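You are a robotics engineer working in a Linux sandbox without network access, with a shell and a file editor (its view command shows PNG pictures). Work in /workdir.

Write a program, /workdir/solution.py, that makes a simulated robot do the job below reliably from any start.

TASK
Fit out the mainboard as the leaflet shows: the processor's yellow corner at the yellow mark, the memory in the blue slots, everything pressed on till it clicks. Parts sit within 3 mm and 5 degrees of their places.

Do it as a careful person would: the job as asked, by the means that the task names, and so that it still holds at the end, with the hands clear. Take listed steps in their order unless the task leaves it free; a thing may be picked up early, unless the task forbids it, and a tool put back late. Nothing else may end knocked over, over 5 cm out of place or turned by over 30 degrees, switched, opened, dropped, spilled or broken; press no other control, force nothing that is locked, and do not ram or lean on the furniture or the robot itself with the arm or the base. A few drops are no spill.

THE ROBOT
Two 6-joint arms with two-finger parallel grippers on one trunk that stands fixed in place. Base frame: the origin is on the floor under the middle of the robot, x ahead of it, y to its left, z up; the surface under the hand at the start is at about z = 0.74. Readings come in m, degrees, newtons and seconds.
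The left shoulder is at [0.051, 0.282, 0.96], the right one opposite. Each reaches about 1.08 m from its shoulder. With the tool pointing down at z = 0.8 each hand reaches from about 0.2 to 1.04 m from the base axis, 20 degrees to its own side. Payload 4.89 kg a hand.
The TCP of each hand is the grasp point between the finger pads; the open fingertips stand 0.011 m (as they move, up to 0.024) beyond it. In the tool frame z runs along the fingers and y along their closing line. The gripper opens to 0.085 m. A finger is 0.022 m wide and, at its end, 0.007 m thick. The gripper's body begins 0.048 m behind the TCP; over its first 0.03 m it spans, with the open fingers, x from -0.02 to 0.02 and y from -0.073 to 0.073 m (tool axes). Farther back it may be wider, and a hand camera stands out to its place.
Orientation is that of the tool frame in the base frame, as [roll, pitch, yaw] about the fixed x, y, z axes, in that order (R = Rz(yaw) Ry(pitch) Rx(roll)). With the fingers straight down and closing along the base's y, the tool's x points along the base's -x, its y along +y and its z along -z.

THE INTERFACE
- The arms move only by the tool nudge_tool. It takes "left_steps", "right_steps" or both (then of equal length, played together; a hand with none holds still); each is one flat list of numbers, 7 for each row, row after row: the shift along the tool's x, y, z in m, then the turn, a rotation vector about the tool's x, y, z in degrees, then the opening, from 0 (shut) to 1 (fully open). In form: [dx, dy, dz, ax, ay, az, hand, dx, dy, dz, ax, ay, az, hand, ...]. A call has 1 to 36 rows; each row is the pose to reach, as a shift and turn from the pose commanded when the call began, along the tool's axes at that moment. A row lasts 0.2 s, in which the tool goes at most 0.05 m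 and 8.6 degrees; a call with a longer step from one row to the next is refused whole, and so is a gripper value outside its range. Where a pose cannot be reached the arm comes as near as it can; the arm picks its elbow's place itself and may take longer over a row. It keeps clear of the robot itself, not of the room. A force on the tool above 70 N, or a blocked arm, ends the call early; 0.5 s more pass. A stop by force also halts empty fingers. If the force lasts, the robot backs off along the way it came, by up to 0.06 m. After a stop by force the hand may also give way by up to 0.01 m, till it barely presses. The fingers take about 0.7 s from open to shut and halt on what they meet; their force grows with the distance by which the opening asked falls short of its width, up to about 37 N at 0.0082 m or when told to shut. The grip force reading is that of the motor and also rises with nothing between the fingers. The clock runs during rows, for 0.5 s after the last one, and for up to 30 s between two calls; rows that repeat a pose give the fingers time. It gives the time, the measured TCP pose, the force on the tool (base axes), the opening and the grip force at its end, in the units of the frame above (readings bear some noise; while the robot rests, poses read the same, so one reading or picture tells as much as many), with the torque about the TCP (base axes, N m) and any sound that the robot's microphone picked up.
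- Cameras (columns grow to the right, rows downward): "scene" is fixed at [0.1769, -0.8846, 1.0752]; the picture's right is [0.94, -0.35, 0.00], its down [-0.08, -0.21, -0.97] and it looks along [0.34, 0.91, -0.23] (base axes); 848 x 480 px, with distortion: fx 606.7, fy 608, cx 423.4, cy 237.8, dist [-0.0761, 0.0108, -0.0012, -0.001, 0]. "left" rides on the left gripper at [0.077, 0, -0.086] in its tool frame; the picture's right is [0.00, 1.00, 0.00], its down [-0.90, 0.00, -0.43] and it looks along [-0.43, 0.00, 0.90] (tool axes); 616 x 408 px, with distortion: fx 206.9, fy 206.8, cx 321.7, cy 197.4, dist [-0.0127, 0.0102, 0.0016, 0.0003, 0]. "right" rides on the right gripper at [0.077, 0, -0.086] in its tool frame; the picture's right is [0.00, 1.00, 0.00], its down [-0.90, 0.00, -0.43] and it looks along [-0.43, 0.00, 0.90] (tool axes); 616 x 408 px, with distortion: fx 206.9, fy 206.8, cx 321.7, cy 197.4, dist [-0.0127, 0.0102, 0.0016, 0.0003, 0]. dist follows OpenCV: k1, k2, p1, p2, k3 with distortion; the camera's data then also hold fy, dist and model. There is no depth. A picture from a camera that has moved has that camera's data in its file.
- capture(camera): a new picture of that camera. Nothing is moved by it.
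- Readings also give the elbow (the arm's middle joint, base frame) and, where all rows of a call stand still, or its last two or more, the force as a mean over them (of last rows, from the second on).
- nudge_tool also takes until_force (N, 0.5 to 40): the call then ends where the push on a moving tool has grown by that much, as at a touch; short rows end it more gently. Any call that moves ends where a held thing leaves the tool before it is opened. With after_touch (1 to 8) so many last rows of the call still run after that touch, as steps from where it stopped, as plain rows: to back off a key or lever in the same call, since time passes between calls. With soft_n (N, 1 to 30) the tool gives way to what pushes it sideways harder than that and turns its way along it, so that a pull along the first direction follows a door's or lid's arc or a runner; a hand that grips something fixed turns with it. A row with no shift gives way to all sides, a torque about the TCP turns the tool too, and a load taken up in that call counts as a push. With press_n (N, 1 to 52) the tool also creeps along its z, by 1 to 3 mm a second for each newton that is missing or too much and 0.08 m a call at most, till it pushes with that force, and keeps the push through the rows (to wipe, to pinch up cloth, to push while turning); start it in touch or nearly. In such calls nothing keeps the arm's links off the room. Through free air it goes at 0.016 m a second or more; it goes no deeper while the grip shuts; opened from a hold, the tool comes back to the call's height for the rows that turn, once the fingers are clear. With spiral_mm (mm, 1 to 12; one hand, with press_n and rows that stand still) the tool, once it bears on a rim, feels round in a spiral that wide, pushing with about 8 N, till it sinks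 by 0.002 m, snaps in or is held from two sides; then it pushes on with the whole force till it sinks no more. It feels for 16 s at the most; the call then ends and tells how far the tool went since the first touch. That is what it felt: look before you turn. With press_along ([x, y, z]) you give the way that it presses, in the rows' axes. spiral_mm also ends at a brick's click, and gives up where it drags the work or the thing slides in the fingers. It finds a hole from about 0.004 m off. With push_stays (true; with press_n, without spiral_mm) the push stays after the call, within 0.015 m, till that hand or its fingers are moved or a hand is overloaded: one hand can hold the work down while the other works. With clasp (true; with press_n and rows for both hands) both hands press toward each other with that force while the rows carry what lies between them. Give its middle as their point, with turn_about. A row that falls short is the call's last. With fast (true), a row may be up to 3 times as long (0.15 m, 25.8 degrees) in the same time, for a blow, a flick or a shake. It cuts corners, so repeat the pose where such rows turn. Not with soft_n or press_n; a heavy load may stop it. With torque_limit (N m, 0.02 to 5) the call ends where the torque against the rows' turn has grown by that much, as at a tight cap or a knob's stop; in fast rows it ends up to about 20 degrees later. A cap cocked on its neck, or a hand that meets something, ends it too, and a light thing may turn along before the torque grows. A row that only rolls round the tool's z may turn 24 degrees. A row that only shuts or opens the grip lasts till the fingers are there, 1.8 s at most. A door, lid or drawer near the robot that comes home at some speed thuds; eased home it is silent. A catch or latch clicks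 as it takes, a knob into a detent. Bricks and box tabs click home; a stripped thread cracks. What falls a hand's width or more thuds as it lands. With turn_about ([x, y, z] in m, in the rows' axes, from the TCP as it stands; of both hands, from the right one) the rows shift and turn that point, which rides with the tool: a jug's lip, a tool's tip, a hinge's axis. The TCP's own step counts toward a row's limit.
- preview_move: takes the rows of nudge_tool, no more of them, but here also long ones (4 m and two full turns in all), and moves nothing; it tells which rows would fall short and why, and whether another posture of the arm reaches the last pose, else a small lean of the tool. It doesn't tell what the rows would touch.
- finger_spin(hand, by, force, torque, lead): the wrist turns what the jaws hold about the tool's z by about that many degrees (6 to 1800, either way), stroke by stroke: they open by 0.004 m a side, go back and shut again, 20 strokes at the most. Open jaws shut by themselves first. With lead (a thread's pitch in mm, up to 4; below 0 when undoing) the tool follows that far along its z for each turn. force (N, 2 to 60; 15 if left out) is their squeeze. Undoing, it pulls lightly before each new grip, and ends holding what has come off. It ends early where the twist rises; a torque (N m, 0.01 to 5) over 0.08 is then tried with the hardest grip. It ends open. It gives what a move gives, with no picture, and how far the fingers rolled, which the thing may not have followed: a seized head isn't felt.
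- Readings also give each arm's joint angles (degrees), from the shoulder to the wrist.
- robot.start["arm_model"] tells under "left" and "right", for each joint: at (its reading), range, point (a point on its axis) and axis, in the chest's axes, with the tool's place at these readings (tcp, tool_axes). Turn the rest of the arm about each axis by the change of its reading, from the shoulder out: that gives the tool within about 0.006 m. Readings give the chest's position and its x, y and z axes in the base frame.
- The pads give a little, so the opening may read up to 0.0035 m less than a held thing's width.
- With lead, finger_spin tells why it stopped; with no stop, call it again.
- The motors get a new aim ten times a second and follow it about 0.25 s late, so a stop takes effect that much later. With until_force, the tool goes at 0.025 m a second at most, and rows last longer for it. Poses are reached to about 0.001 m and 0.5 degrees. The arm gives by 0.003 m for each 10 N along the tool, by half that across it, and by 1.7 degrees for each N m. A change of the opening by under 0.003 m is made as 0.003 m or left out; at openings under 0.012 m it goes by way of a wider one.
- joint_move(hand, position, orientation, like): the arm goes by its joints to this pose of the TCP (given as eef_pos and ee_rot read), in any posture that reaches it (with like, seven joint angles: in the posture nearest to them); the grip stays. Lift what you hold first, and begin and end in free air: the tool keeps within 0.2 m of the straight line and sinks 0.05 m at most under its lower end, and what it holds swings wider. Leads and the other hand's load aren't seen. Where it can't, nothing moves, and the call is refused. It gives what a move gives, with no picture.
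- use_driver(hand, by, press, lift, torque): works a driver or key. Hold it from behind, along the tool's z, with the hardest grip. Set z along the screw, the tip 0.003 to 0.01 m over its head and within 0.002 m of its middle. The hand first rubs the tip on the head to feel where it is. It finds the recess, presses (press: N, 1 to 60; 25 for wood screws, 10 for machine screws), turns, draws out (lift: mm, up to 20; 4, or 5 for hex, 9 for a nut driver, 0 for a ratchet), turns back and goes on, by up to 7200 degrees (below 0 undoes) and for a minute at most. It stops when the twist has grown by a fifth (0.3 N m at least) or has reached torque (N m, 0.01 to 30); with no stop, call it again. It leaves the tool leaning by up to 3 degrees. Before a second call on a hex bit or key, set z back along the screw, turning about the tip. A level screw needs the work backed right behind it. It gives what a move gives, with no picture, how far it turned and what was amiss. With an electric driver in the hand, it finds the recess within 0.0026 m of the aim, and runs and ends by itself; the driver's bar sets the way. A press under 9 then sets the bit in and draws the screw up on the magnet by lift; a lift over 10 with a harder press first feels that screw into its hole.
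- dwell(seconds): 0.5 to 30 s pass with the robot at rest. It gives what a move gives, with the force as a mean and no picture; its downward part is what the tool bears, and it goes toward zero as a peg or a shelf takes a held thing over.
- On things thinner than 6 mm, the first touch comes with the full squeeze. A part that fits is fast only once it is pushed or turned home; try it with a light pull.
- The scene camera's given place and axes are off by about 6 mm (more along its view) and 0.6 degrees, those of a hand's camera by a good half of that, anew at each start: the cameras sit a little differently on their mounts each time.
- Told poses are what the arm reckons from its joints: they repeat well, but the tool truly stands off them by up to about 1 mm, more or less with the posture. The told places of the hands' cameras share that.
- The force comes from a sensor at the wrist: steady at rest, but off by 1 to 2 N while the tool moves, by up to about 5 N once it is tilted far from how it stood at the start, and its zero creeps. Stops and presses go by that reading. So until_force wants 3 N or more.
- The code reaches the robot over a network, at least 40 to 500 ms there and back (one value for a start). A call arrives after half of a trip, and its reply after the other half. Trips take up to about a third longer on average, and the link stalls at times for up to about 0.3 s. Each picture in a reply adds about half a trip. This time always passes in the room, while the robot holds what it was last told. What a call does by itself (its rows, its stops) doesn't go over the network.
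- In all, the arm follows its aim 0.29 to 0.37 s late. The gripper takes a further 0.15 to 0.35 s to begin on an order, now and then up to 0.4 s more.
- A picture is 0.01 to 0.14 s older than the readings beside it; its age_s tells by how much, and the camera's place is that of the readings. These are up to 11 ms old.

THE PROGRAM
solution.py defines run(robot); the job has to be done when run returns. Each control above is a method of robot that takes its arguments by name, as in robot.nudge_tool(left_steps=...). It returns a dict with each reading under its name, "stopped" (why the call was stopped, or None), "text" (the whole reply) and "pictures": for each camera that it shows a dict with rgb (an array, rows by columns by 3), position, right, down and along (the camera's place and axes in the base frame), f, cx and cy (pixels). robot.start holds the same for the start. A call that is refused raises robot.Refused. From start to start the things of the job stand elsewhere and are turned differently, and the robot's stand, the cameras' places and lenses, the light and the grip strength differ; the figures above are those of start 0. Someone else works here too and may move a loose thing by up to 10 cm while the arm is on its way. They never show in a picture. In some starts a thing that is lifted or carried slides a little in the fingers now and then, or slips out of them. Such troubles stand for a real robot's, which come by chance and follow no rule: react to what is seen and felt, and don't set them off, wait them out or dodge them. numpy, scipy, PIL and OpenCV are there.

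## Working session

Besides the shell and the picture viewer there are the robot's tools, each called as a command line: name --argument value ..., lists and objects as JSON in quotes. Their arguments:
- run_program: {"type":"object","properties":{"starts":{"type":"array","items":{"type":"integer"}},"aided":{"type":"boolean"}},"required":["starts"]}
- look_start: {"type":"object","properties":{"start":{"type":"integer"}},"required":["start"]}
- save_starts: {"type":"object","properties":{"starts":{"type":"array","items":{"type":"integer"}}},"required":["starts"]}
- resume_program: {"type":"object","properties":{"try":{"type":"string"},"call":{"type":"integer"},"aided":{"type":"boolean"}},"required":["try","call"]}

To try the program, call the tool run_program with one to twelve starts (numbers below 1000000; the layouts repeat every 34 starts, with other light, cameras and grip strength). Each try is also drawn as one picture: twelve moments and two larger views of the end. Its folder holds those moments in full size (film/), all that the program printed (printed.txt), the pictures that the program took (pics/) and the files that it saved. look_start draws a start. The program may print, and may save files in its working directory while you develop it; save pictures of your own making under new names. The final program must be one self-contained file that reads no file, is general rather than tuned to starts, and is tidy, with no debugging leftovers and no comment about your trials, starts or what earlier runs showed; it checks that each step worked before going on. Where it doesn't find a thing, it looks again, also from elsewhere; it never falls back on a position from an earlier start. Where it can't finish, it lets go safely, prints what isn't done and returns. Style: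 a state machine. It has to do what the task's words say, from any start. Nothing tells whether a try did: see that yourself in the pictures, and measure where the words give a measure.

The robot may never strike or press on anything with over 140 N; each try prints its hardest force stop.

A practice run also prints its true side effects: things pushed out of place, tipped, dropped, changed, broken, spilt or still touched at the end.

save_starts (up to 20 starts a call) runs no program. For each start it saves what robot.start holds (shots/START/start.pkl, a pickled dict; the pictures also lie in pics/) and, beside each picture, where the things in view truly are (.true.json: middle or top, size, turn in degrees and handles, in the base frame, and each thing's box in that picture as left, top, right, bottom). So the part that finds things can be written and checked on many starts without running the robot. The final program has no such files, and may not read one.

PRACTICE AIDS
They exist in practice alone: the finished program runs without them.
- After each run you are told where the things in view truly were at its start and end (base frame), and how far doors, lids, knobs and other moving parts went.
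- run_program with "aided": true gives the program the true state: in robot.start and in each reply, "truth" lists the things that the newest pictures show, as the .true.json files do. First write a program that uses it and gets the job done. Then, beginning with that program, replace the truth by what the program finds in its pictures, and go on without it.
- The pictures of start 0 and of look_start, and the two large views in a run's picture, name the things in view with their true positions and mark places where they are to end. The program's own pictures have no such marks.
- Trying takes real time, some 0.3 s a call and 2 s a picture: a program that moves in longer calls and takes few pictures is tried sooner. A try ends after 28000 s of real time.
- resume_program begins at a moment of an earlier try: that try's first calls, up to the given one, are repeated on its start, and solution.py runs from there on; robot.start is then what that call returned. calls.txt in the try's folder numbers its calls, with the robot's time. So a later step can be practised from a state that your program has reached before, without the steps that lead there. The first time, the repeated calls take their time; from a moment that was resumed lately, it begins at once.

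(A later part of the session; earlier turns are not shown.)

```bash
cd /workdir; cat dev/src/c1_vision.py; cat dev/viz.py; cat dev/coinx.py
```

```text
# ----------------------------------------------------------------------------------- vision

Fit = namedtuple('Fit', 'pose quality')
quality = attrgetter('quality')


def camera_pose(picture):
    pose = shift(*np.multiply(picture['position'], 1000))
    axes = np.column_stack([picture[name] for name in ('right', 'down', 'along')])
    pose[:3, :3] = Rotation.from_matrix(axes).as_matrix()
    return pose


def evenly_sharp(rgb):
    """Smooths a picture's grain, and sharpens it by as much as its edges are soft."""
    grey = rgb.mean(2)
    edges = cv2.Canny(grey.astype(np.uint8), 60, 120) > 0
    crisp, soft = (np.hypot(cv2.Sobel(image, -1, 1, 0), cv2.Sobel(image, -1, 0, 1))[edges] + 1
                   for image in (grey, cv2.GaussianBlur(grey, (0, 0), 1.2)))
    amount = np.interp(np.median([*crisp / soft, 2]), (1.45, 1.7, 2.05), (1.6, 0.7, 0.1))
    rgb = cv2.GaussianBlur(rgb, (0, 0), 0.6)
    return rgb + np.float32(amount) * (rgb - cv2.GaussianBlur(rgb, (0, 0), 1.2))


class View:
    """An undistorted, white-balanced picture, where it was taken from, and the hands in it."""

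    def __init__(self, picture, pose, gains, hands):
        self.focal = float(picture['f'])
        self.centre = np.array([picture['cx'], picture['cy']], float)
        ideal = np.array([[self.focal, 0, picture['cx']], [0, self.focal, picture['cy']], [0, 0, 1]])
        lens = ideal.copy()
        lens[1, 1] = picture.get('fy', self.focal)
        rgb = np.asarray(picture['rgb'], np.float32)
        self.size = np.array(rgb.shape[1::-1])
        maps = cv2.initUndistortRectifyMap(lens, np.array(picture.get('dist', [0] * 5), float),
                                           None, ideal, rgb.shape[1::-1], cv2.CV_32FC1)
        self.rgb = cv2.remap(evenly_sharp(rgb) * np.float32(gains), *maps, cv2.INTER_CUBIC,
                             borderMode=cv2.BORDER_REPLICATE)
        self.pose, self.hands, self.white = pose, hands, 255 * np.float32(gains)

    def deepen(self):
        """Makes faint shades stand out where the picture is bleached by too much light."""
        shade = self.white - self.rgb
        deepest = cv2.blur(cv2.dilate(shade.max(2), np.ones((21, 21))), (11, 11))
        if self.white.max() < 1.12 * TABLE_GREY:
            self.rgb = self.white - shade * np.clip(70 / deepest.clip(1), 1, 8)[..., None]

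    def masked(self, bodies):
        """A copy in which some more bodies than the hands are known to cover things."""
        view = copy(self)
        view.hands = [*self.hands, *bodies]
        vars(view).pop('open_depths', None)
        return view

    @property
    def eye(self):
        return spot(self.pose)

    def pixels(self, local):
        """Pixel positions of points given in the camera's frame."""
        return self.centre + self.focal * local[..., :2] / np.maximum(local[..., 2:], 1.0)

    def project(self, points):
        return self.pixels(carry(inv(self.pose), points))

    def rays(self, pixels):
        return np.c_[(pixels - self.centre) / self.focal, np.ones(len(pixels))] @ self.pose[:3, :3].T

    def on_level(self, pixels, z):
        rays = self.rays(pixels)
        return self.eye + rays * (z - self.eye[Z]) / np.minimum(rays[:, 2:], -0.01)

    def grain(self, points):
        """The size of a pixel at some points."""
        return np.maximum((points - self.eye) @ self.pose[:3, Z], 20.0) / self.focal

    @cached_property
    def edge_distance(self):
        edges = cv2.Canny(np.clip(self.rgb, 0, 255).astype(np.uint8), 30, 60)
        return cv2.distanceTransform(255 - edges, cv2.DIST_L2, 3)

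    @cached_property
    def open_depths(self):
        """A coarse map of how deep the view reaches before something covers it."""
        columns, rows = np.meshgrid(*(np.arange(2, n + 2, 4) for n in self.size))
        rays = self.rays(np.c_[columns.ravel(), rows.ravel()])
        reach = sight(self.eye, self.eye + 600 * rays, self.hands)
        return (reach / norm(rays, axis=1)).reshape(rows.shape)

    def framed(self, pixels):
        return np.all((pixels > 3) & (pixels < self.size - 4), -1)

    def shows(self, pixels, depths=600):
        cell = np.clip(pixels, 0, self.size - 1).astype(int) >> 2
        return self.framed(pixels) & (depths < self.open_depths[cell[..., 1], cell[..., 0]] + 3)

    def colours(self, pixels):
        flat = np.clip(pixels, -9, 9999).astype(np.float32).reshape(len(pixels), -1, 2)
        found = cv2.remap(self.rgb, flat, None, cv2.INTER_LINEAR, borderMode=cv2.BORDER_REPLICATE)
        return found.reshape(pixels.shape[:-1] + (3,))

    @cached_property
    def specks(self):
        """Pixel positions of the small bright components on green circuit board."""
        red = self.rgb[..., 0]
        blob = cv2.GaussianBlur(red, (0, 0), 0.8) - cv2.GaussianBlur(red, (0, 0), 2.4)
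        ground = cv2.medianBlur(np.clip(self.rgb, 0, 255).astype(np.uint8), 9).astype(int)
        green = ground[..., 1] > np.maximum(ground[..., 0] + 12, ground[..., 2] + 8)
        green = cv2.erode(green.astype(np.uint8), np.ones((5, 5)), borderValue=0)
        v, u = np.nonzero((blob == cv2.dilate(blob, np.ones((5, 5)))) & (blob > 9) & (green > 0))
        return np.c_[u + summit(blob[v, u - 1], blob[v, u], blob[v, u + 1]),
                     v + summit(blob[v - 1, u], blob[v, u], blob[v + 1, u])]


def summit(before, peak, after):
    """Where the parabola through three neighbouring samples has its top."""
    return np.clip((after - before) / np.maximum(2 * (2 * peak - before - after), 1e-6), -0.5, 0.5)


def contrast(first, second):
    return norm(first - second, axis=-1) / (norm(first + second, axis=-1) / 2 + 40)


def edge_likeness(inside, outside, inner, outer):
    """How well the colours on the two sides of edges fit the tones expected there."""
    same = likeness(outside, inner) * (inner < TONE['grey'])
    beyond = np.where(outer == TONE['other'], 1 - 0.6 * same, likeness(outside, outer))
    return likeness(inside, inner) * (0.3 + 0.7 * beyond)


def all_round(weights, normals):
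    """Weights of outline points, summed up and marked down if they lie to one side only."""
    total = weights.sum(-1)
    lean = np.einsum('...i,...ij->...j', weights, normals) / (total[..., None] + 1e-6) - normals.mean(-2)
    return total * (1 - 0.7 * np.minimum(np.sum(lean ** 2, -1), 1))


def rough_scores(shape, poses, views, play, stride=1):
    """A quick measure, from 0 to 1, of how well each of many poses explains the views."""
    if len(poses) > 1000 * stride:
        return np.concatenate([rough_scores(shape, half, views, play, stride)
                               for half in np.array_split(poses, 2)])
    directions, columns = shape.aspects
    columns = [column[:, ::stride] for column in columns]
    faces, edges, weight = np.zeros((3, len(poses)))
    for view in views:
        local = inv(view.pose) @ poses
        middle = spot(local, shape.middle)
        seen = np.flatnonzero(view.shows(view.pixels(middle), middle[:, Z] - shape.radius))
        if not len(seen):
            continue
        local, middle = local[seen], middle[seen]
        aspect = np.argmin(np.einsum('ni,nij->nj', middle, local[:, :3, :3]) @ directions.T, 1)
        points, across, inner, outer, surface, tones = (column[aspect] for column in columns)
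        gap = across * np.maximum(1.3 * middle[:, Z] / view.focal, play)[:, None, None]
        probes = carry(local, np.hstack([points + gap, points - gap, surface]))
        pixels, own = view.pixels(probes), slice(inner.shape[1], None)
        outside, inside, face = np.split(view.colours(pixels), 3, 1)
        outlined, shown = np.split(view.shows(pixels[:, own], probes[:, own, Z]), 2, 1)
        sharp = np.minimum(contrast(inside, outside) / 0.35, 1) * outlined
        faces[seen] += np.mean(likeness(face, tones) * shown, 1)
        edges[seen] += all_round(sharp * edge_likeness(inside, outside, inner, outer),
                                 across @ local[:, :2, :3].transpose(0, 2, 1)) / inner.shape[1]
        weight[seen] += shown.mean(1)
    weight = np.maximum(weight, min(len(views), 2) * 0.9)
    return faces / weight * (0.2 + 0.8 * edges / weight)


def climb(shape, poses, views, spread, rounds=14, brood=24):
    """Improves each pose by random shifts, and turns about its own axes, that shrink round by round."""
    random = np.random.default_rng(0)
    rows = np.arange(len(poses))
    for scale in np.geomspace(1, 0.15, rounds):
        steps = random.normal(size=(len(poses), brood, 6)) * spread * scale
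        steps *= random.random(steps.shape) < 0.6
        steps[:, 0], steps[:, 1:, 3:] = 0, steps[:, 1:, 3:] @ poses[:, :3, :3].transpose(0, 2, 1)
        trials = stepped(poses[:, None], steps, shape.middle)
        scores = rough_scores(shape, trials.reshape(-1, 4, 4), views, spread[X] * scale)
        scores = scores.reshape(len(poses), brood)
        poses = trials[rows, scores.argmax(1)]
    return poses, scores.max(1)


class EdgeSearch:
    """A shape's outline in one view, with the picture's edges that lie across each point."""

    OFFSETS = np.arange(-18, 19) * 0.5

    def __init__(self, view, shape, pose, blockers):
        self.view = view
        grain = view.grain(spot(pose, shape.middle))
        line = shape.outline(spot(inv(pose), view.eye), 0.9 * grain)
        sides = [carry(pose, line.points + way * grain * line.across) for way in (-2.5, 2.5)]
        pixels = view.project(carry(pose, line.points))
        covered = hidden(view.eye, np.vstack(sides), [*blockers, *view.hands]).reshape(2, -1)
        keep = view.framed(pixels) & ~covered.any(0)
        self.points, self.pixels = line.points[keep], pixels[keep]
        self.share = keep.sum() / max(len(keep), 1)
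        if not keep.any():
            return
        along = unit(np.cross(carry(pose, self.points) - view.eye, (sides[1] - sides[0])[keep]))
        tangent = unit(view.project(carry(pose, self.points) + along) - self.pixels)
        self.normals = np.c_[tangent[:, 1], -tangent[:, 0]]
        track = self.pixels[:, None] + self.normals[:, None] * self.OFFSETS[:, None]
        left, right = (view.colours(track + way * tangent[:, None]) for way in (-0.7, 0.7))
        colour = (left + right) / 2
        slope = norm(colour[:, 3:-1] - colour[:, 1:-3], axis=-1)
        before, slope, after = slope[:, :-2], slope[:, 1:-1], slope[:, 2:]
        self.places = self.OFFSETS[3:-3] + 0.5 * summit(before, slope, after)
        step = contrast(colour[:, 4:-2], colour[:, 2:-4]) - 0.7 * contrast(left, right)[:, 3:-3]
        fitting = edge_likeness(colour[:, :-6], colour[:, 6:],
                                line.inner[keep, None], line.outer[keep, None])
        self.merits = ((slope >= before) & (slope > after)) * np.clip(step / 0.12 - 0.12, 0, 1)
        self.merits = self.merits * (0.1 + 0.9 * fitting)

    def pull(self, pose, pivot, blur):
        """Jacobian, pixel misses and weights of the outline points under a pose."""
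        world = carry(pose, self.points)
        local = carry(inv(self.view.pose), world)
        now = np.sum((self.view.pixels(local) - self.pixels) * self.normals, 1)
        misses = self.places - now[:, None]
        weights = self.merits * np.exp(-0.5 * (misses / blur) ** 2)
        miss = np.sum(weights ** 2 * misses, 1) / (np.sum(weights ** 2, 1) + 1e-9)
        depth = local[:, 2:]
        slope = np.c_[self.normals, -np.sum(self.normals * local[:, :2] / depth, 1)]
        slope = slope * self.view.focal / depth @ self.view.pose[:3, :3].T
        return np.c_[slope, np.cross(world - spot(pose, pivot), slope)], miss, weights.max(1)


def doubt(shifts, turns, frame=np.eye(4)):
    """The information matrix of a pose known to so many mm and degrees along a frame's axes."""
    axes = np.kron(np.eye(2), frame[:3, :3])
    sigma = np.r_[np.broadcast_to(shifts, 3), np.radians(np.broadcast_to(turns, 3))]
    return axes @ np.diag(sigma ** -2.0) @ axes.T


UNSURE = doubt(8, 15)


def refine(shape, pose, views, blockers, information=UNSURE, blurs=(4.0, 2.0, 1.0)):
    """Draws a shape's outline onto the pictures' edges, from a pose that is known so well."""
    expected = pose
    for blur in blurs:
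        searches = [EdgeSearch(view, shape, pose, blockers) for view in views]
        searches = [search for search in searches if len(search.points)]
        if not searches:
            return Fit(pose, 0.0)
        for width in blur * np.array([1, 1, 0.85, 0.7, 0.7]):
            pulls = [search.pull(pose, shape.middle, width) for search in searches]
            slopes, misses, weights = (np.concatenate(column) for column in zip(*pulls))
            weighted = slopes.T * weights / max(width, 1.0) ** 2
            total = weighted @ slopes + information
            drift = step_between(pose, expected, shape.middle)
            pose = stepped(pose, np.linalg.solve(total, weighted @ misses + information @ drift),
                           shape.middle)
    agreement = [colour_agreement(shape, pose, search.view, blockers) for search in searches]
    shown = min(sum(search.share for search in searches) / min(len(views), 2), 1)
    support = sum(all_round(pull[2], search.normals) for pull, search in zip(pulls, searches))
    return Fit(pose, support / (len(weights) + 8) * np.sqrt(shown)
               * np.mean(np.concatenate(agreement + [[0.5]])))


def colour_agreement(shape, pose, view, blockers):
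    """How well the picture's colours fit at those surface points that the view shows."""
    points, tones = shape.surface(spot(inv(pose), view.eye), 16)
    points = carry(pose, points)
    pixels = view.project(points)
    keep = view.framed(pixels) & ~hidden(view.eye, points, [*blockers, *view.hands])
    return likeness(view.colours(pixels[keep]), tones[keep]) if keep.any() else np.zeros(0)


import pickle,glob,json,os
from core import *
np.set_printoptions(precision=2,suppress=True,linewidth=200)
def pic(f):
    p=json.load(open(f[:-4]+'.json'));p['rgb']=cv2.imread(f)[:,:,::-1].copy();return p
class Run:
    def __init__(s,d):
        d=sorted(glob.glob(f'/workdir/runs/{d}'+('' if '_' in d else '*')))[0];s.d=d
        s.log=pickle.load(open(d+'/log.pkl','rb'))
        F=sorted([f for f in glob.glob(d+'/pics/*.png') if int(os.path.basename(f).split('_')[0])>0],key=lambda f:int(os.path.basename(f).split('_')[0]))
        F=F[len(F)-len(s.log):] if len(F)>len(s.log) else F
        s.name=d.split('start')[-1]
        s.e={int(os.path.basename(f).split('_')[0]):(f,l) for f,l in zip(F,s.log)};s.c={};s.ids=list(s.e)
    def __getitem__(s,i):
        if i not in s.c:
            f,l=s.e[i];v=View(pic(f),l['pose'].copy(),l['gains'],[Body(gripper(round(min(w,85))),p) for p,w in l['hands']]);v.l=l;v.i=i;s.c[i]=v
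        return s.c[i]
    def tag(s,t,side=None): return [s[i] for i in s.ids if s.e[i][1]['tag']==t and side in(None,s.e[i][1]['side'])]
def runs(p): return [Run(os.path.basename(d)) for d in sorted(glob.glob(f'/workdir/runs/{p}_*'),key=lambda d:int(d.split('start')[-1]))]
SHAPES=[BOARD,LEAFLET]+[r.shape for r in RACKS]
import time
def draw(v,bodies,at=None,half=None,size=450,col=(255,0,255),raw=False,blockers=()):
    if at is None: c=v.size/2;hx,hy=v.size/2
    else: c=v.project(np.array([at]))[0];hx=hy=half/v.grain(at)
    k=size/2/hx;M=np.array([[k,0,k*(hx-c[0])],[0,k,k*(hy-c[1])]])
    im=cv2.warpAffine(v.rgb,M,(size,int(2*hy*k)),flags=cv2.INTER_CUBIC);im=np.ascontiguousarray((255*np.clip(im/255,0,1)**.75).astype(np.uint8))
    for b in bodies:
        eye=spot(inv(b.pose),v.eye)
        if (b.shape.tones==TONE['other']).all() or raw:
            P,T,A,B=b.shape.edges;s=P-eye;P=P[np.sum(s*A,1)*np.sum(s*B,1)<0]
            P=P[b.shape.cast(eye,P)[0]>norm(P-eye,axis=1)-.5]
        else:
            P=b.shape.outline(eye,0.5).points;P=P[~hidden(v.eye,carry(b.pose,P),[*v.hands,*blockers])]
        P=carry(b.pose,P);P=P[carry(inv(v.pose),P)[:,2]>5]
        for u in v.project(P)@M[:,:2].T+M[:,2]:
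            if abs(u).max()<5000: cv2.circle(im,tuple(np.round(u*16).astype(int)),12,col,-1,cv2.LINE_AA,4)
    cv2.putText(im,str(getattr(v,'i','')),(3,14),0,.5,(255,255,0),1)
    return im
def sheet(ims,cols):
    H=max(i.shape[0] for i in ims);W=max(i.shape[1] for i in ims)
    ims=[cv2.copyMakeBorder(i,0,H-i.shape[0],0,W-i.shape[1],0) for i in ims]
    while len(ims)%cols: ims.append(ims[0]*0)
    cv2.imwrite('/tmp/m.png',np.vstack([np.hstack(ims[i:i+cols]) for i in range(0,len(ims),cols)])[:,:,::-1])
def plane(v,T,u,w,k=6,tick=5):
    """rectified picture of the xy plane of frame T (x right, y up) with ticks"""
    a,b=np.meshgrid(np.arange(u[0],u[1],1/k),np.arange(w[1],w[0],-1/k))
    uv=v.project(carry(T,np.c_[a.ravel(),b.ravel(),a.ravel()*0])).reshape(*a.shape,2).astype(np.float32)
    im=np.ascontiguousarray((255*np.clip(cv2.remap(v.rgb,uv,None,cv2.INTER_CUBIC)/255,0,1)**.7).astype(np.uint8))
    xs=[x for x in range(int(u[0]),int(u[1])) if x%tick==0];ys=[y for y in range(int(w[0]),int(w[1])) if y%tick==0]
    for x in xs:
        for y in ys: cv2.circle(im,(round((x-u[0])*k),round((w[1]-y)*k)),1 if x%(2*tick)==0 and y%(2*tick)==0 else 0,(255,0,255),-1)
        if x%(2*tick)==0: cv2.putText(im,str(x),(int((x-u[0])*k)-8,10),0,.35,(255,255,0),1)
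    for y in ys:
        if y%(2*tick)==0: cv2.putText(im,str(y),(0,int((w[1]-y)*k)+4),0,.35,(255,255,0),1)
    return im
if os.path.exists('/tmp/m.png'): os.remove('/tmp/m.png')
NAMES={k.name:k for k in KINDS};NAMES['blue network card']=NETWORK_CARD;NAMES['red video card']=VIDEO_CARD
def tpose(t):
    k=NAMES[t['name']];P=turn('z',t['yaw']+90);m=k.shape.middle.copy()
    if k is PROCESSOR_SINK: m[2]=18
    return shift(*(np.array(t['centre'])*1e3-spot(P,m)))@P
def truths(vs):
    T=[]
    for v in vs:
        for t in v.l['truth'] or []:
            if t['name'] in NAMES and not any(t['name']==u['name'] and norm(np.subtract(t['centre'],u['centre']))<.008 for u in T): T.append(t)
    return [(NAMES[t['name']],tpose(t),t['tilt']) for t in T]
RPOS=[(-150,-234),(20,-336),(60,256),(-115,255)]
def tboard(R):
    P=[p for k,p,_ in truths([R[i] for i in R.ids[:2]]) if k is VIDEO_CARD]
    c=[t for i in R.ids[:2] for t in R.e[i][1]['truth'] if t['name']=='red video card'][0]['centre']
    return shift(c[0]*1e3+89,c[1]*1e3-262.8,759.6)
def tfix(R):
    b=tboard(R);return [Body(BOARD,b)]+[Body(r.shape,b@shift(*p,-19.6)) for r,p in zip(RACKS,RPOS)]
def err(k,p,q):
    n=max(k.symmetry,k.lookalikes);d=spot(p,k.shape.middle)-spot(q,k.shape.middle)
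    return np.r_[d,tilt_of(p),(yaw_of(p)-yaw_of(q)+180/n)%(360/n)-180/n]
def cases(p='010'):
    for R in runs(p):
        if not R.tag('survey'): continue
        fx=tfix(R)+[Body(TABLE,shift(z=740))]
        for n,k in NAMES.items():
            vs=R.tag(n if 'card' not in n else 'security module')[:3]
            if not vs or n in('network card','video card'): continue
            T=truths(vs[-1:]);aim=spot(vs[-1].l['hands'][0][0]);c=[t for t in T if t[0] is k]
            if not c: continue
            _,P,tilt=min(c,key=lambda t:norm((spot(t[1])-aim)[:2]))
            if tilt>3 or (k is NARROW_SINK and R.name in('14','32')): continue
            yield R,k,P,vs,fx+[Body(kk.shape,p) for kk,p,_ in T if p is not P]
class Fake:
    start=pickle.load(open('../shots/0/start.pkl','rb'))
def bench_of(R):
    B=Bench(Fake);B.board=tboard(R);B.fixtures=tfix(R);L=pickle.load(open(R.d+'/leaf.pkl','rb'));B.fixtures.append(Body(LEAFLET,shift(*spot(L)[:2],740)@turn('z',yaw_of(L))))
    for r,F in zip(RACKS,B.fixtures[1:]): B.parts+=[Part(k,F.pose@shift(*p)) for k,p in r.stock]
    B.parts+=[Part(k,shift(*spot(p)[:2],740)@turn('z',yaw_of(p))) for k,p,_ in truths(R.tag('survey')) if k in(FAN,PROCESSOR_SINK,NARROW_SINK,SQUARE_SINK)]
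    for h in B.hands: h.reading=shift(420,h.outward*480,1000)
    return B
def desc(s):
    if s is None or s.pose is None: return '-'
    at=s.pose@s.grasp.hold;return '%s(w%.0f o%.0f y%.0f t%.0f c%.1f+%.1f)'%(s.hand.side[0],s.grasp.width,s.opening,yaw_of(at),tilt_of(at),s.cost,s.grasp.cost)
def rdesc(r): return 'NONE' if not r else desc(r.start)+('=>' if r.final else '->')+desc(r.goal)+(' taker '+desc(r.taker) if r.taker else '')
def pairs(R,kind=None):
    """measure pairs: (views, kind, believed pose)"""
    I=[i for i in R.ids if R.e[i][1]['tag']=='measure']
    for a,b in zip(I,I[1:]):
        la,lb=R.e[a][1],R.e[b][1]
        if lb['n']!=la['n']+1: continue
        k,p=[(KINDS[k],p) for k,p,h,s in la['parts'] if h][0]
        if kind in(None,k): yield [R[a],R[b]],k,p
def others_of(l,skip):
    return [Body(TABLE,shift(z=spot(l['board'])[Z]-19.6))]+[Body(SHAPES[s],p) for s,p in l['fixtures']]+[Body(KINDS[k].shape,p) for j,(k,p,h,s) in enumerate(l['parts']) if j!=skip]
def located(R):
    """(ids of 3 locate views, aim id, part index, kind, pose as picked)"""
    for n,i in enumerate(R.ids):
        l=R.e[i][1]
        if l['tag']=='pick' and R.e[R.ids[n-1]][1]['tag']=='locate':
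            at=spot(l['hands'][0][0],(0,0,-65))
            j=int(np.argmin([norm(spot(p,KINDS[k].shape.middle)-at)+1e3*s for k,p,h,s in l['parts']]))
            yield R.ids[n-3:n],i,j,KINDS[l['parts'][j][0]],l['parts'][j][1]


def job_at(l,j):
    """a Job as it stood at a logged view, with part j in work"""
    Fake.Refused=KeyError;J=Job(Fake);b=J.bench;b.board=l['board'];b.table=spot(b.board)[Z]-19.6
    b.fixtures=[Body(SHAPES[s],p) for s,p in l['fixtures']];b.parts=[Part(KINDS[k],p.copy(),None,s) for k,p,h,s in l['parts']]
    for h in b.hands: h.reading=shift(420,h.outward*480,1000)
    J.part=b.parts[j];k=J.part.kind;J.seat=b.board@shift(*k.seats[min(sum(p.seated for p in b.parts if p.kind is k),len(k.seats)-1)]);J.source=J.part.pose
    return J
def Bd(J,p): p=inv(J.bench.board)@p;return '[%.1f %.1f %.1f y%.1f t%.1f]'%(*spot(p,J.part.kind.shape.middle),yaw_of(p),tilt_of(p))
def lost(d,a,b,k):
    R=Run(d);S=R.tag('survey')[:12]
    L=[R[i] for i in R.ids if a<R.e[i][1]['n']<=b][-12:]
    l=L[-1].l;first=[R.e[i][1] for i in R.ids if R.e[i][1]['tag']=='locate'][0]
    j=[j for j,(kk,p,h,s) in enumerate(l['parts']) if KINDS[kk] is k and not s and apart(p,first['parts'][j][1])[0]>20][0]
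    gone=[Body(KINDS[kk].shape,p0) for n,((kk,p,h,s),(_,p0,_,_)) in enumerate(zip(l['parts'],first['parts'])) if s or n==j]
    come=[Body(KINDS[kk].shape,p) for kk,p,h,s in l['parts'] if s]
    return R,L,l,j,Changes(S,L,752,others_of(l,j),gone,come,Body(k.shape,first['parts'][j][1]))
LOST=[('017_start0',927,953,MODULE),('017_start11',183,208,PIN),('017_start13',291,316,PIN),('017_start13',699,725,NARROW_SINK)]
def upto(R,n,c=3): return [R[i] for i in [i for i in R.ids if R.e[i][1]['n']<=n][-c:]]
def tr_of(V,k,near=None):
    T=[t for v in V[::-1] for t in v.l['truth'] or [] if NAMES.get(t['name']) is k]
    t=T[0] if near is None else min(T,key=lambda t:norm(np.array(t['centre'])*1e3-near))
    return np.array(t['centre'])*1e3,t
def idx(l,k,near=None):
    return min([j for j,(kk,p,h,s) in enumerate(l['parts']) if KINDS[kk] is k and not s],key=lambda j:0 if near is None else norm(spot(l['parts'][j][1])-near))
def slides(d):
    """call numbers at which slide_out began"""
    R=Run(d);return R,[(int(l.split()[0]),l.split('slide_out')[1].strip()) for l in open(R.d+'/trace.txt') if '== slide_out' in l]
def changes_at(R,n,j):
    """Changes from the last overview up to call n"""
    ids=[i for i in R.ids if R.e[i][1]['n']<=n];tags=[R.e[i][1]['tag'] for i in ids]
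    s=max(a for a in range(1,len(ids)) if tags[a]=='search' and tags[a-1]!='search')
    L=[R[i] for i in R.ids[s:s+12]];l=L[-1].l;first=[R.e[i][1] for i in R.ids if R.e[i][1]['tag']=='locate'][0]
    gone=[Body(KINDS[kk].shape,p0) for m,((kk,p,h,st),(_,p0,_,_)) in enumerate(zip(l['parts'],first['parts'])) if st or m==j]
    come=[b for b in gone if b.pose[2,3]>750]+[Body(KINDS[kk].shape,p) for kk,p,h,st in l['parts'] if st]
    k=KINDS[l['parts'][j][0]]
    return Changes(R.tag('survey')[:12],L,752,others_of(l,j),gone,come,Body(k.shape,first['parts'][j][1])),s+12
def inwork(R,l,k):
    first=[R.e[i][1] for i in R.ids if R.e[i][1]['tag']=='locate'][0];seat=l['board']@shift(*k.seats[sum(s for kk,p,h,s in l['parts'] if KINDS[kk] is k)])
    return min([j for j,(kk,p,h,s) in enumerate(l['parts']) if KINDS[kk] is k and not s],key=lambda j:norm(spot(first['parts'][j][1],k.shape.middle)-spot(seat)))
import core
def stages(k,V,oth,ch,P,centre,reach):
    shape=k.shape
    f=refine(shape,P,V,oth);f=refine(shape,f.pose,V,oth);P=f.pose
    twins=[Body(shape.wrapping,b.pose) for b in oth if b.shape is shape];M=[v.masked(twins+oth[1:]) for v in V]
    b=V[0].l['board'];m=spot(P,shape.middle)
    print('true',spot(inv(b),m),tilt_of(P),'q %.2f masked %.2f weighed %.2f'%(f.quality,refine(shape,P,M,oth).quality,ch.weighed(shape,f).quality),'clear %.1f'%clearance(Body(shape,P),oth,0),'promising',promising(shape,m[None],M),'novel',ch.novelty(m[None]))
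    sp=max(3.5,shape.radius/7);Q=resting_poses(shape,M,oth,lattice(reach,sp)+centre,attitudes(max(k.symmetry,k.lookalikes),True),ch)
    def near(Q):
        d=norm(spot(Q,shape.middle)-m,axis=1);a=np.min([np.degrees(np.arccos(np.clip((np.sum(Q[:,:3,:3]*(P@turn('z',360*i/max(k.symmetry,k.lookalikes)))[:3,:3],(1,2))-1)/2,-1,1))) for i in range(max(k.symmetry,k.lookalikes))],0);return d,a
    d,a=near(Q);s=rough_scores(shape,Q,M,sp/2);ok=(d<15)&(a<32)
    print(len(Q),'near',ok.sum(),'rank',ok.any() and (s>s[ok].max()).sum(),'score %.3f best %.3f true %.3f'%(s[ok].max() if ok.any() else 0,s.max(),rough_scores(shape,P[None],M,sp/2)[0]))
    Q=distinct(shape,Q,s,30);d,a=near(Q);i=np.argmin(d+a/2);print('top30 %.0f %.0f'%(d[i],a[i]))
    Q,s=climb(shape,Q,M,np.array([sp/2,sp/2,3,.2,.2,.12]));d,a=near(Q);i=np.argmin(d+a/2);print('climbed %.0f %.0f rank %d'%(d[i],a[i],(s>s[i]).sum()),s[i],s.max(),rough_scores(shape,P[None],M,sp/2*.15))
    return P
class Raw:
    """views of a run without a log; cameras calibrated as the program does"""
    def __init__(s,d):
        s.F=sorted([f for f in glob.glob(f'/workdir/runs/{d}/pics/*.png') if int(os.path.basename(f).split('_')[0])>0],key=lambda f:int(os.path.basename(f).split('_')[0]))
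        s.calls=[int(l.split()[0]) for l in open(f'/workdir/runs/{d}/calls.txt') if 'capture' in l]
        s.side=['left' if 'left' in os.path.basename(f) else 'right' for f in s.F];s.c={}
        s.frame={k:np.eye(4) for k in('left','right')};s.mount=dict(s.frame)
        s.gains={k:TABLE_GREY/np.median([table_colour(pic(f)['rgb']) for f,q in zip(s.F[:30],s.side) if q==k],0) for k in s.frame}
        s.P=[camera_pose(json.load(open(f[:-4]+'.json'))) for f in s.F]
    def cal(s,guess):
        s.board=shift(*guess,759.6)
        for k,a in(('left',2),('right',8)):
            m,b=calibrate([s[i] for i in range(a,a+6)],s.board)
            if k=='left': s.board=b
            s.mount[k],s.frame[k]=m,s.board@inv(b)
        s.c={};return s
    def hand(s,i):
        C=shift(77,0,-86);C[:3,:3]=np.column_stack([(0,1,0),unit(np.array((-.9,0,-.43))),unit(np.array((-.43,0,.9)))])
        return s.frame[s.side[i]]@s.P[i]@inv(C)@UPRIGHT
    def __getitem__(s,i):
        if i not in s.c:
            k=s.side[i];v=View(pic(s.F[i]),s.frame[k]@s.P[i]@s.mount[k],s.gains[k],[Body(gripper(85),s.hand(i))]);v.i='%d/%d'%(i,s.calls[i]);s.c[i]=v
        return s.c[i]
np.set_printoptions(precision=1,suppress=True,linewidth=200)
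OFF=(1.6,0.3);UP=3.0
def run(robot):
    b=Bench(robot);h=b.hands[1];h.opening=0
    def see(tag):
        r=robot.capture(camera='right');t=[t for t in r['truth'] if 'coin' in t['name']]
        print(tag,spot(h.pose),'w%.1f'%h.width,[(np.array(x['centre'])*1e3,x['tilt']) for x in t])
    P=h.pose;Q=shift(512.7,-309.1,775.5)
    h.move(shift(z=70)@P);h.move(shift(z=80)@Q);h.move(shift(z=12)@Q);h.settle(Q);h.grip(30);h.move(shift(z=10)@Q);h.move(shift(z=UP)@Q);h.grip(0);see('regrip')
    h.move(shift(z=80)@Q);h.move(shift(z=70)@P);h.settle(shift(*OFF,10)@P);h.feel(14,5)
    see('start');h.grip(20.8);see('g1');h.grip(26);h.withdraw(45);see('up')
```

```bash
cd /workdir; cat dev/src/c2_search.py; grep -n -i -A8 "coin" dev/src/b1_models.py
```

```text
SLOT_DEPTH = 14    # how deep an upright part may stand in a rack or a seat


def attitudes(symmetry=1, fallen=False):
    """Ways in which a thing may be turned: upright, or else on any face and leaning too."""
    leans = [shift()]
    if fallen:
        spins = np.arange(0, 360 / symmetry, 90)
        leans += [turn('x', angle) @ turn('z', spin) for angle in (45, 90, 135) for spin in spins]
        leans.append(turn('x', 180))
    return [turn('z', yaw) @ lean for lean in leans
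            for yaw in np.arange(0, 360 / (symmetry if abs(lean[Z, Z]) > 0.99 else 1), 15)]


def promising(shape, points, views):
    """Which points have one of a shape's main tones, and edges around them, in most views."""
    share = np.bincount(shape.aspects[1][-1].ravel()) / shape.aspects[1][-1].size
    votes, seen = np.zeros((2, len(points)))
    for view in views:
        pixels = view.project(points)
        shown = np.flatnonzero(view.shows(pixels, view.grain(points) * view.focal))
        if len(shown):
            column, row = pixels[shown].round().astype(int).T
            fitting = np.max([likeness(view.rgb[row, column], tone)
                              for tone in np.flatnonzero(share > 0.15)], 0)
            near_edge = view.edge_distance[row, column] < 0.7 * shape.radius / view.grain(points[shown])
            votes[shown] += (fitting > 0.4) & near_edge
            seen[shown] += 1
    return votes > 0.6 * seen


def distinct(shape, poses, scores, count):
    """The best of many poses, leaving out near copies and crowds in one place."""
    order = np.argsort(-scores)[:4000]
    poses, chosen = poses[order], []
    middles, crowd = spot(poses, shape.middle), np.zeros(len(order))
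    while len(chosen) < count and crowd.min() < 1:
        best = np.argmax(crowd < 1)
        chosen.append(poses[best])
        near = norm(middles - middles[best], axis=1) < 0.6 * shape.radius
        alike = np.sum(poses[:, :3, :3] * poses[best, :3, :3], (1, 2)) > 2.7
        crowd += near * np.where(alike, 1, 2.5 / count)
    return np.array(chosen)


def lattice(reach, spacing):
    """Level offsets in a square grid."""
    across = [np.arange(-(r // spacing), r // spacing + 1) * spacing for r in np.broadcast_to(reach, 2)]
    return np.stack(np.meshgrid(*across, [0.0]), -1).reshape(-1, 3)


def shifted(pose, offsets):
    poses = np.tile(pose, (len(offsets), 1, 1))
    poses[:, :3, 3] += offsets
    return poses


def has_room(shape, pose, blockers, depth=3.5):
    """Whether a shape in a pose runs no deeper than so much into anything but a slot."""
    return overlap(Body(shape, shift(z=SLOT_DEPTH * (tilt_of(pose) < 30)) @ pose), blockers) < depth


def best_fits(shape, poses, views, blockers, play, upright):
    """Sifts poses that may be off by `play` down to a few fits that run into nothing else."""
    if not len(poses):
        return []
    for stride, keep in ((8, 20000), (3, 3000)):
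        if len(poses) > keep:
            poses = poses[np.argsort(-rough_scores(shape, poses, views, play, stride))[:keep]]
    poses = distinct(shape, poses, rough_scores(shape, poses, views, play), 30 if upright else 90)
    levers = np.sqrt(shape.radius ** 2 - (np.ptp(shape.corners, axis=0) / 2) ** 2 + 1)
    spread = np.r_[play, play, 3, np.minimum(6 / levers, 0.22)] * ((1, 1, 0, 0, 0, 1) if upright else 1)
    poses = distinct(shape, *climb(shape, poses, views, spread), 12)
    information = doubt((10, 10, 1), (0.3, 0.3, 10)) if upright else UNSURE
    fits = [refine(shape, pose, views, blockers, information) for pose in poses]
    return [fit for fit in fits if has_room(shape, fit.pose, blockers)]


def resting_poses(shape, views, blockers, grid, ways, changes):
    """Poses worth a closer look: on the grid's level or, given changes, wherever there are some."""
    table, poses = grid[0, Z], []
    floor = np.maximum(ground(grid + [0, 0, 85], blockers if changes else []), table)
    depths = [round(-carry(way, shape.corners - shape.middle)[:, Z].min()) for way in ways]
    for level in 6.6 * np.unique(np.round((floor - table) / 6.6)):
        borne = cKDTree(grid[floor > table + level - 4]).query(grid)[0] < 0.5 * shape.radius
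        middles = {}
        for depth in set(depths):
            points = grid[borne & (floor < table + level + depth + 4)] + [0, 0, level + depth]
            points = points[promising(shape, points, views)]
            middles[depth] = points[changes.novelty(points) > 0.25] if changes else points
        poses += [shifted(way, middles[depth] - spot(way, shape.middle))
                  for way, depth in zip(ways, depths)]
    return np.concatenate(poses)


def search(shape, views, blockers, centre, reach, ways, changes=None):
    """Fits of a shape within reach of a point of the table, best first."""
    upright = all(tilt_of(way) < 1 for way in ways)
    rivals = [kind.shape for kind in KINDS] if changes else [shape]
    covers = [Body(body.shape.wrapping, body.pose) if body.shape in rivals else body
              for body in blockers[1:] if changes or body.shape in rivals]
    views = [view.masked(covers) for view in views] if covers else views
    spacing = max(3.5, shape.radius / 7)
    poses = resting_poses(shape, views, blockers, lattice(reach, spacing) + centre, ways, changes)
    weighed = changes.weighed if changes else lambda shape, fit: fit
    fits = [weighed(shape, fit) for fit in best_fits(shape, poses, views, blockers, spacing / 2, upright)]
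    if fits:
        qualities = np.array([fit.quality for fit in fits])
        for pose in distinct(shape, np.array([fit.pose for fit in fits]), qualities, 2):
            spins = [(0, 0, 0), (0, 0, 0.5), (0, 0, -0.5), *pose[:3, 2 * upright:3].T]
            turned = [stepped(pose, np.r_[0, 0, 0, spin] * np.pi, shape.middle) for spin in spins]
            nearby = lattice(0.6 * shape.radius, spacing / 3)
            poses = np.concatenate([shifted(start, nearby) for start in turned])
            fits += [weighed(shape, fit)
                     for fit in best_fits(shape, poses, views, blockers, spacing / 5, upright)]
    return sorted(fits, key=quality, reverse=True)


def search_part(kind, views, blockers, centre, reach, changes=None):
    """The best fit of a part: upright on the table or, given changes, any way up on anything."""
    ways, fits = attitudes(max(kind.symmetry, kind.lookalikes), fallen=bool(changes)), [Fit(None, 0)]
    for shape in filter(None, (kind.shape, kind.leaning)):
        own = [way for way in ways if kind.guise(way)[0] is shape and kind.may_rest(way)]
        fits += [fit for fit in own and search(shape, views, blockers, centre, reach, own, changes)
                 if kind.guise(fit.pose)[0] is shape and kind.may_rest(fit.pose)]
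    return max(fits, key=quality)


def fit_in_hand(kind, hand_pose, place, views):
    """Fits a held part, which may have slid or swung between the pads since it had that place."""
    play, pinch = doubt((3, 0.15, 4), (0.4, 6, 0.15), hand_pose), spot(inv(place), (0, 0, -17))
    starts = [hand_pose @ stepped(place, [0, 0, -slide, 0, swing, 0], pinch) @ alias
              for slide, swing, alias in product((0, 5, 10, -4), (0, -0.2, 0.2), kind.aliases)]

    def merit(fit):
        distance, angle = apart(fit.pose, kind.guise(starts[0])[1], pinch)
        return fit.quality / (1 + min(distance, 8) / 40 + angle / 150)

    return max((refine(*kind.guise(start), views, [], play) for start in starts), key=merit)


def ripple(kind, pose, view, blockers):
    """How well a view shows stripes where a part has fins, and none where it has its sole."""
    block = max((part.corners for part in kind.shape.prisms), key=lambda corners: np.ptp(corners[:, Z]))
    (side, end, top), foot = block.max(0), block[:, Z].min()
    lines = [(0, top, (0, 0, 1), 2), (0, foot, (0, 0, -1), -2)]
    lines += [(way * side, z, (way, 0, 0), weight) for way in (1, -1)
              for z, weight in ((foot + 2, -1), ((foot + top) / 2, 1), (top - 2, 1))]
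    along, total = np.arange(-0.7 * end, 0.7 * end, 0.5), 0
    wave = np.hanning(len(along)) * np.exp(2j * np.pi * along / kind.fins)
    for x, z, normal, weight in lines:
        points = carry(pose @ shift(x, 0, z), np.outer(along, (0, 1, 0)))
        pixels = view.project(points)
        shown = view.framed(pixels) & ~hidden(view.eye, points, [*blockers, *view.hands])
        light = view.colours(pixels).max(-1) + 1
        stripes = 4 * abs(np.mean(wave * (light / light.mean() - 1)))
        facing = pose[:3, :3] @ normal @ unit(view.eye - points.mean(0))
        total += weight * (stripes - 0.12) * max(facing - 0.2, 0) * (shown.mean() > 0.8)
    return total


def glint(line, pose, view):
    """How clearly a view shows the first half of a line on a part's side lighter than the second."""
    points = carry(pose, np.linspace(*line, 40))
    pixels, normal = view.project(points), pose[:3, :2] @ unit(np.add(*line)[:2])
    first, second = view.colours(pixels)[:, 0].reshape(2, -1).mean(1)
    facing = max(normal @ unit(view.eye - points.mean(0)) - 0.2, 0)
    return facing * (first - 1.3 * second) * (view.shows(pixels).mean() > 0.7)


def right_way_round(kind, pose, views, blockers):
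    """Of the turns that give a part the same outline, the one that its marks and fins show."""
    shape = kind.shape
    flips = [shift(), shift(z=2 * shape.middle[Z]) @ turn('x', 180)][:1 + kind.reversible]
    poses = np.array([pose @ flip @ turn('z', 360 * k / kind.lookalikes) for flip in flips
                      for k in range(max(kind.lookalikes // kind.symmetry, 1))])
    evidence = 4 * poses[:, Z, Z] + 2 * (np.arange(len(poses)) == 0)
    for view in views:
        points = carry(pose, shape.surface(spot(inv(pose), view.eye), 70)[0])
        pixels = view.project(points)
        area = cv2.contourArea(cv2.convexHull(pixels.astype(np.float32))) / len(points)
        shown = view.framed(pixels) & ~hidden(view.eye, points, [*blockers, *view.hands])
        for index, back in enumerate(inv(poses)):
            tones = shape.cast(spot(back, view.eye), carry(back, points))[1]
            coloured = shown & (tones < TONE['black'])
            evidence[index] += area * (likeness(view.colours(pixels), tones) - 0.5)[coloured].sum()
            if kind.fins:
                evidence[index] += 40 * ripple(kind, poses[index], view, blockers)
            if kind.badge:
                evidence[index] += 4 * glint(kind.badge, poses[index], view)
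    return poses[evidence.argmax()]


class Changes:
    """What differs between earlier views and new ones from the same places."""

    SAME, EXPLAINED, NEW = range(3)

    def __init__(self, before, after, level, things, gone, come, origin):
        self.views, self.things, self.origin, self.masks = after, things, origin, []
        for old, new in zip(before, after):
            bare = likeness(new.rgb, TONE['light']) > 0.5
            explained = self.cover(new, come, 5) | self.cover(new, gone, 31) & bare
            self.masks.append(self.differs(old, new, level) * (self.NEW - explained))

    @staticmethod
    def differs(old, new, level):
        pixels = np.stack(np.meshgrid(*map(np.arange, new.size)), -1)
        then = old.colours(old.project(new.on_level(pixels.reshape(-1, 2), level)).reshape(pixels.shape))
        then *= np.median((new.rgb / then.clip(1))[then.min(-1) > 80], 0)
        near = np.ones((3, 3))
        excess = np.maximum(new.rgb - cv2.dilate(then, near), cv2.erode(then, near) - new.rgb).clip(0)
        differs = norm(cv2.GaussianBlur(excess, (0, 0), 1), axis=-1) > 7 + 0.11 * norm(then, axis=-1)
        return cv2.dilate(differs.astype(np.uint8), near)

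    @staticmethod
    def cover(view, bodies, margin):
        mask = np.zeros(view.size[::-1], np.uint8)
        for body in bodies:
            corners = view.project(carry(body.pose, body.shape.wrapping.corners))
            cv2.fillConvexPoly(mask, cv2.convexHull(corners.astype(np.int32)), 1)
        return cv2.dilate(mask, np.ones((margin, margin)))

    def votes(self, points):
        """For each point, how many views show it the same, changed by a known move, and new."""
        counts = np.zeros((3, len(points)))
        for view, mask in zip(self.views, self.masks):
            pixels = view.project(points)
            seen = np.flatnonzero(view.shows(pixels))
            seen = seen[~hidden(view.eye, points[seen], self.things)]
            column, row = pixels[seen].round().astype(int).T
            counts[mask[row, column], seen] += 1
        return counts

    def novelty(self, points):
        """From 0 for points that look as they did to 1 for those at which something is new.

        Close to its origin, a part may have lain askew all along.
        """
        same, explained, new = self.votes(points)
        shape = self.origin.shape
        close = norm(points - spot(self.origin.pose, shape.middle), axis=1) < 45
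        return np.maximum((new + 0.6 * explained + 0.3) / (same + explained + new + 0.5), close)

    def weighed(self, shape, fit):
        """Marks a fit down if it rests on what has been there all along."""
        points = np.vstack([shape.surface(spot(inv(fit.pose), view.eye), 5)[0] for view in self.views])
        novelty = self.novelty(carry(fit.pose, points)).mean()
        return Fit(fit.pose, fit.quality * np.interp(novelty, (0.15, 0.7), (0.4, 1)))

    def places(self, grid, count):
        """The places over a level grid at which most is new, best first."""
        grid[:, Z] = ground(grid + [0, 0, 85], self.things) + 3
        same, _, new = self.votes(grid)
        weights = np.maximum(new - same / 2 - 0.9, 0) / (new + same + 1)
        points, weights = grid[weights > 0], weights[weights > 0]
        for _ in range(count):
            if len(points):
                sums = [weights[near].sum() for near in cKDTree(points).query_ball_point(points, 20)]
                yield points[np.argmax(sums)]
                far = norm(points - points[np.argmax(sums)], axis=1) > 60
                points, weights = points[far], weights[far]


167:COIN = Kind(
168:    'coin cell', Shape(drum(10, (0.1, 3.1), 'plain'), drum(9.7, (0, 3.2), 'metal')),
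169-    seats=[(-100, -22, 3.5)], grips=[Grip(shift(z=1.6), 20, 3.3)],
170-    quality=0.48, rim=5, catch=5, symmetry=24, reversible=True, sunken=True, slack=6,
171-    leaning=Shape(prism([spot(turn('z', angle), (10, 0, 0))[:2] for angle in range(26, 155, 16)],
172-                        (0.1, 3.1), 'light'), drum(9.8, (0, 3.2), 'plain')))
173-
174-
175-def bracket(y):
176-    return [box((-14, 1.5), (y, y + 1), (8, 80), 'metal'), box((-14, 1.5), (y, y + 11), (79, 80), 'metal')]
--
203:KINDS = [PROCESSOR, PROCESSOR_SINK, PIN, FAN, SQUARE_SINK, NARROW_SINK, MEMORY, MODULE, COIN,
204-         NETWORK_CARD, VIDEO_CARD]
205-
206-
207-@dataclass(eq=False)
208-class Rack:
209-    """A holder on the table, and the places in it at which it offers parts."""
210-
211-    shape: Shape
--
224:         [(PROCESSOR, (0, 24, 14)), (COIN, (0, -36, 14))]),
225-    Rack(Shape(box(78, 18, (0, 16.5), 'white')), [(PIN, (x, 0, 4)) for x in (60, 20, -20, -60)]),
226-    Rack(Shape(box(78, 70, (0, 12), 'white')), [(MEMORY, (0, y, 4)) for y in (-56, -20, 16, 52)]),
227-    Rack(Shape(box(55, 85, (0, 12), 'white')),
228-         [(MODULE, (-30, -69, 3)), (NETWORK_CARD, (-25, 4, 4)), (VIDEO_CARD, (33, -8, 4))]),
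229-]
230-
```

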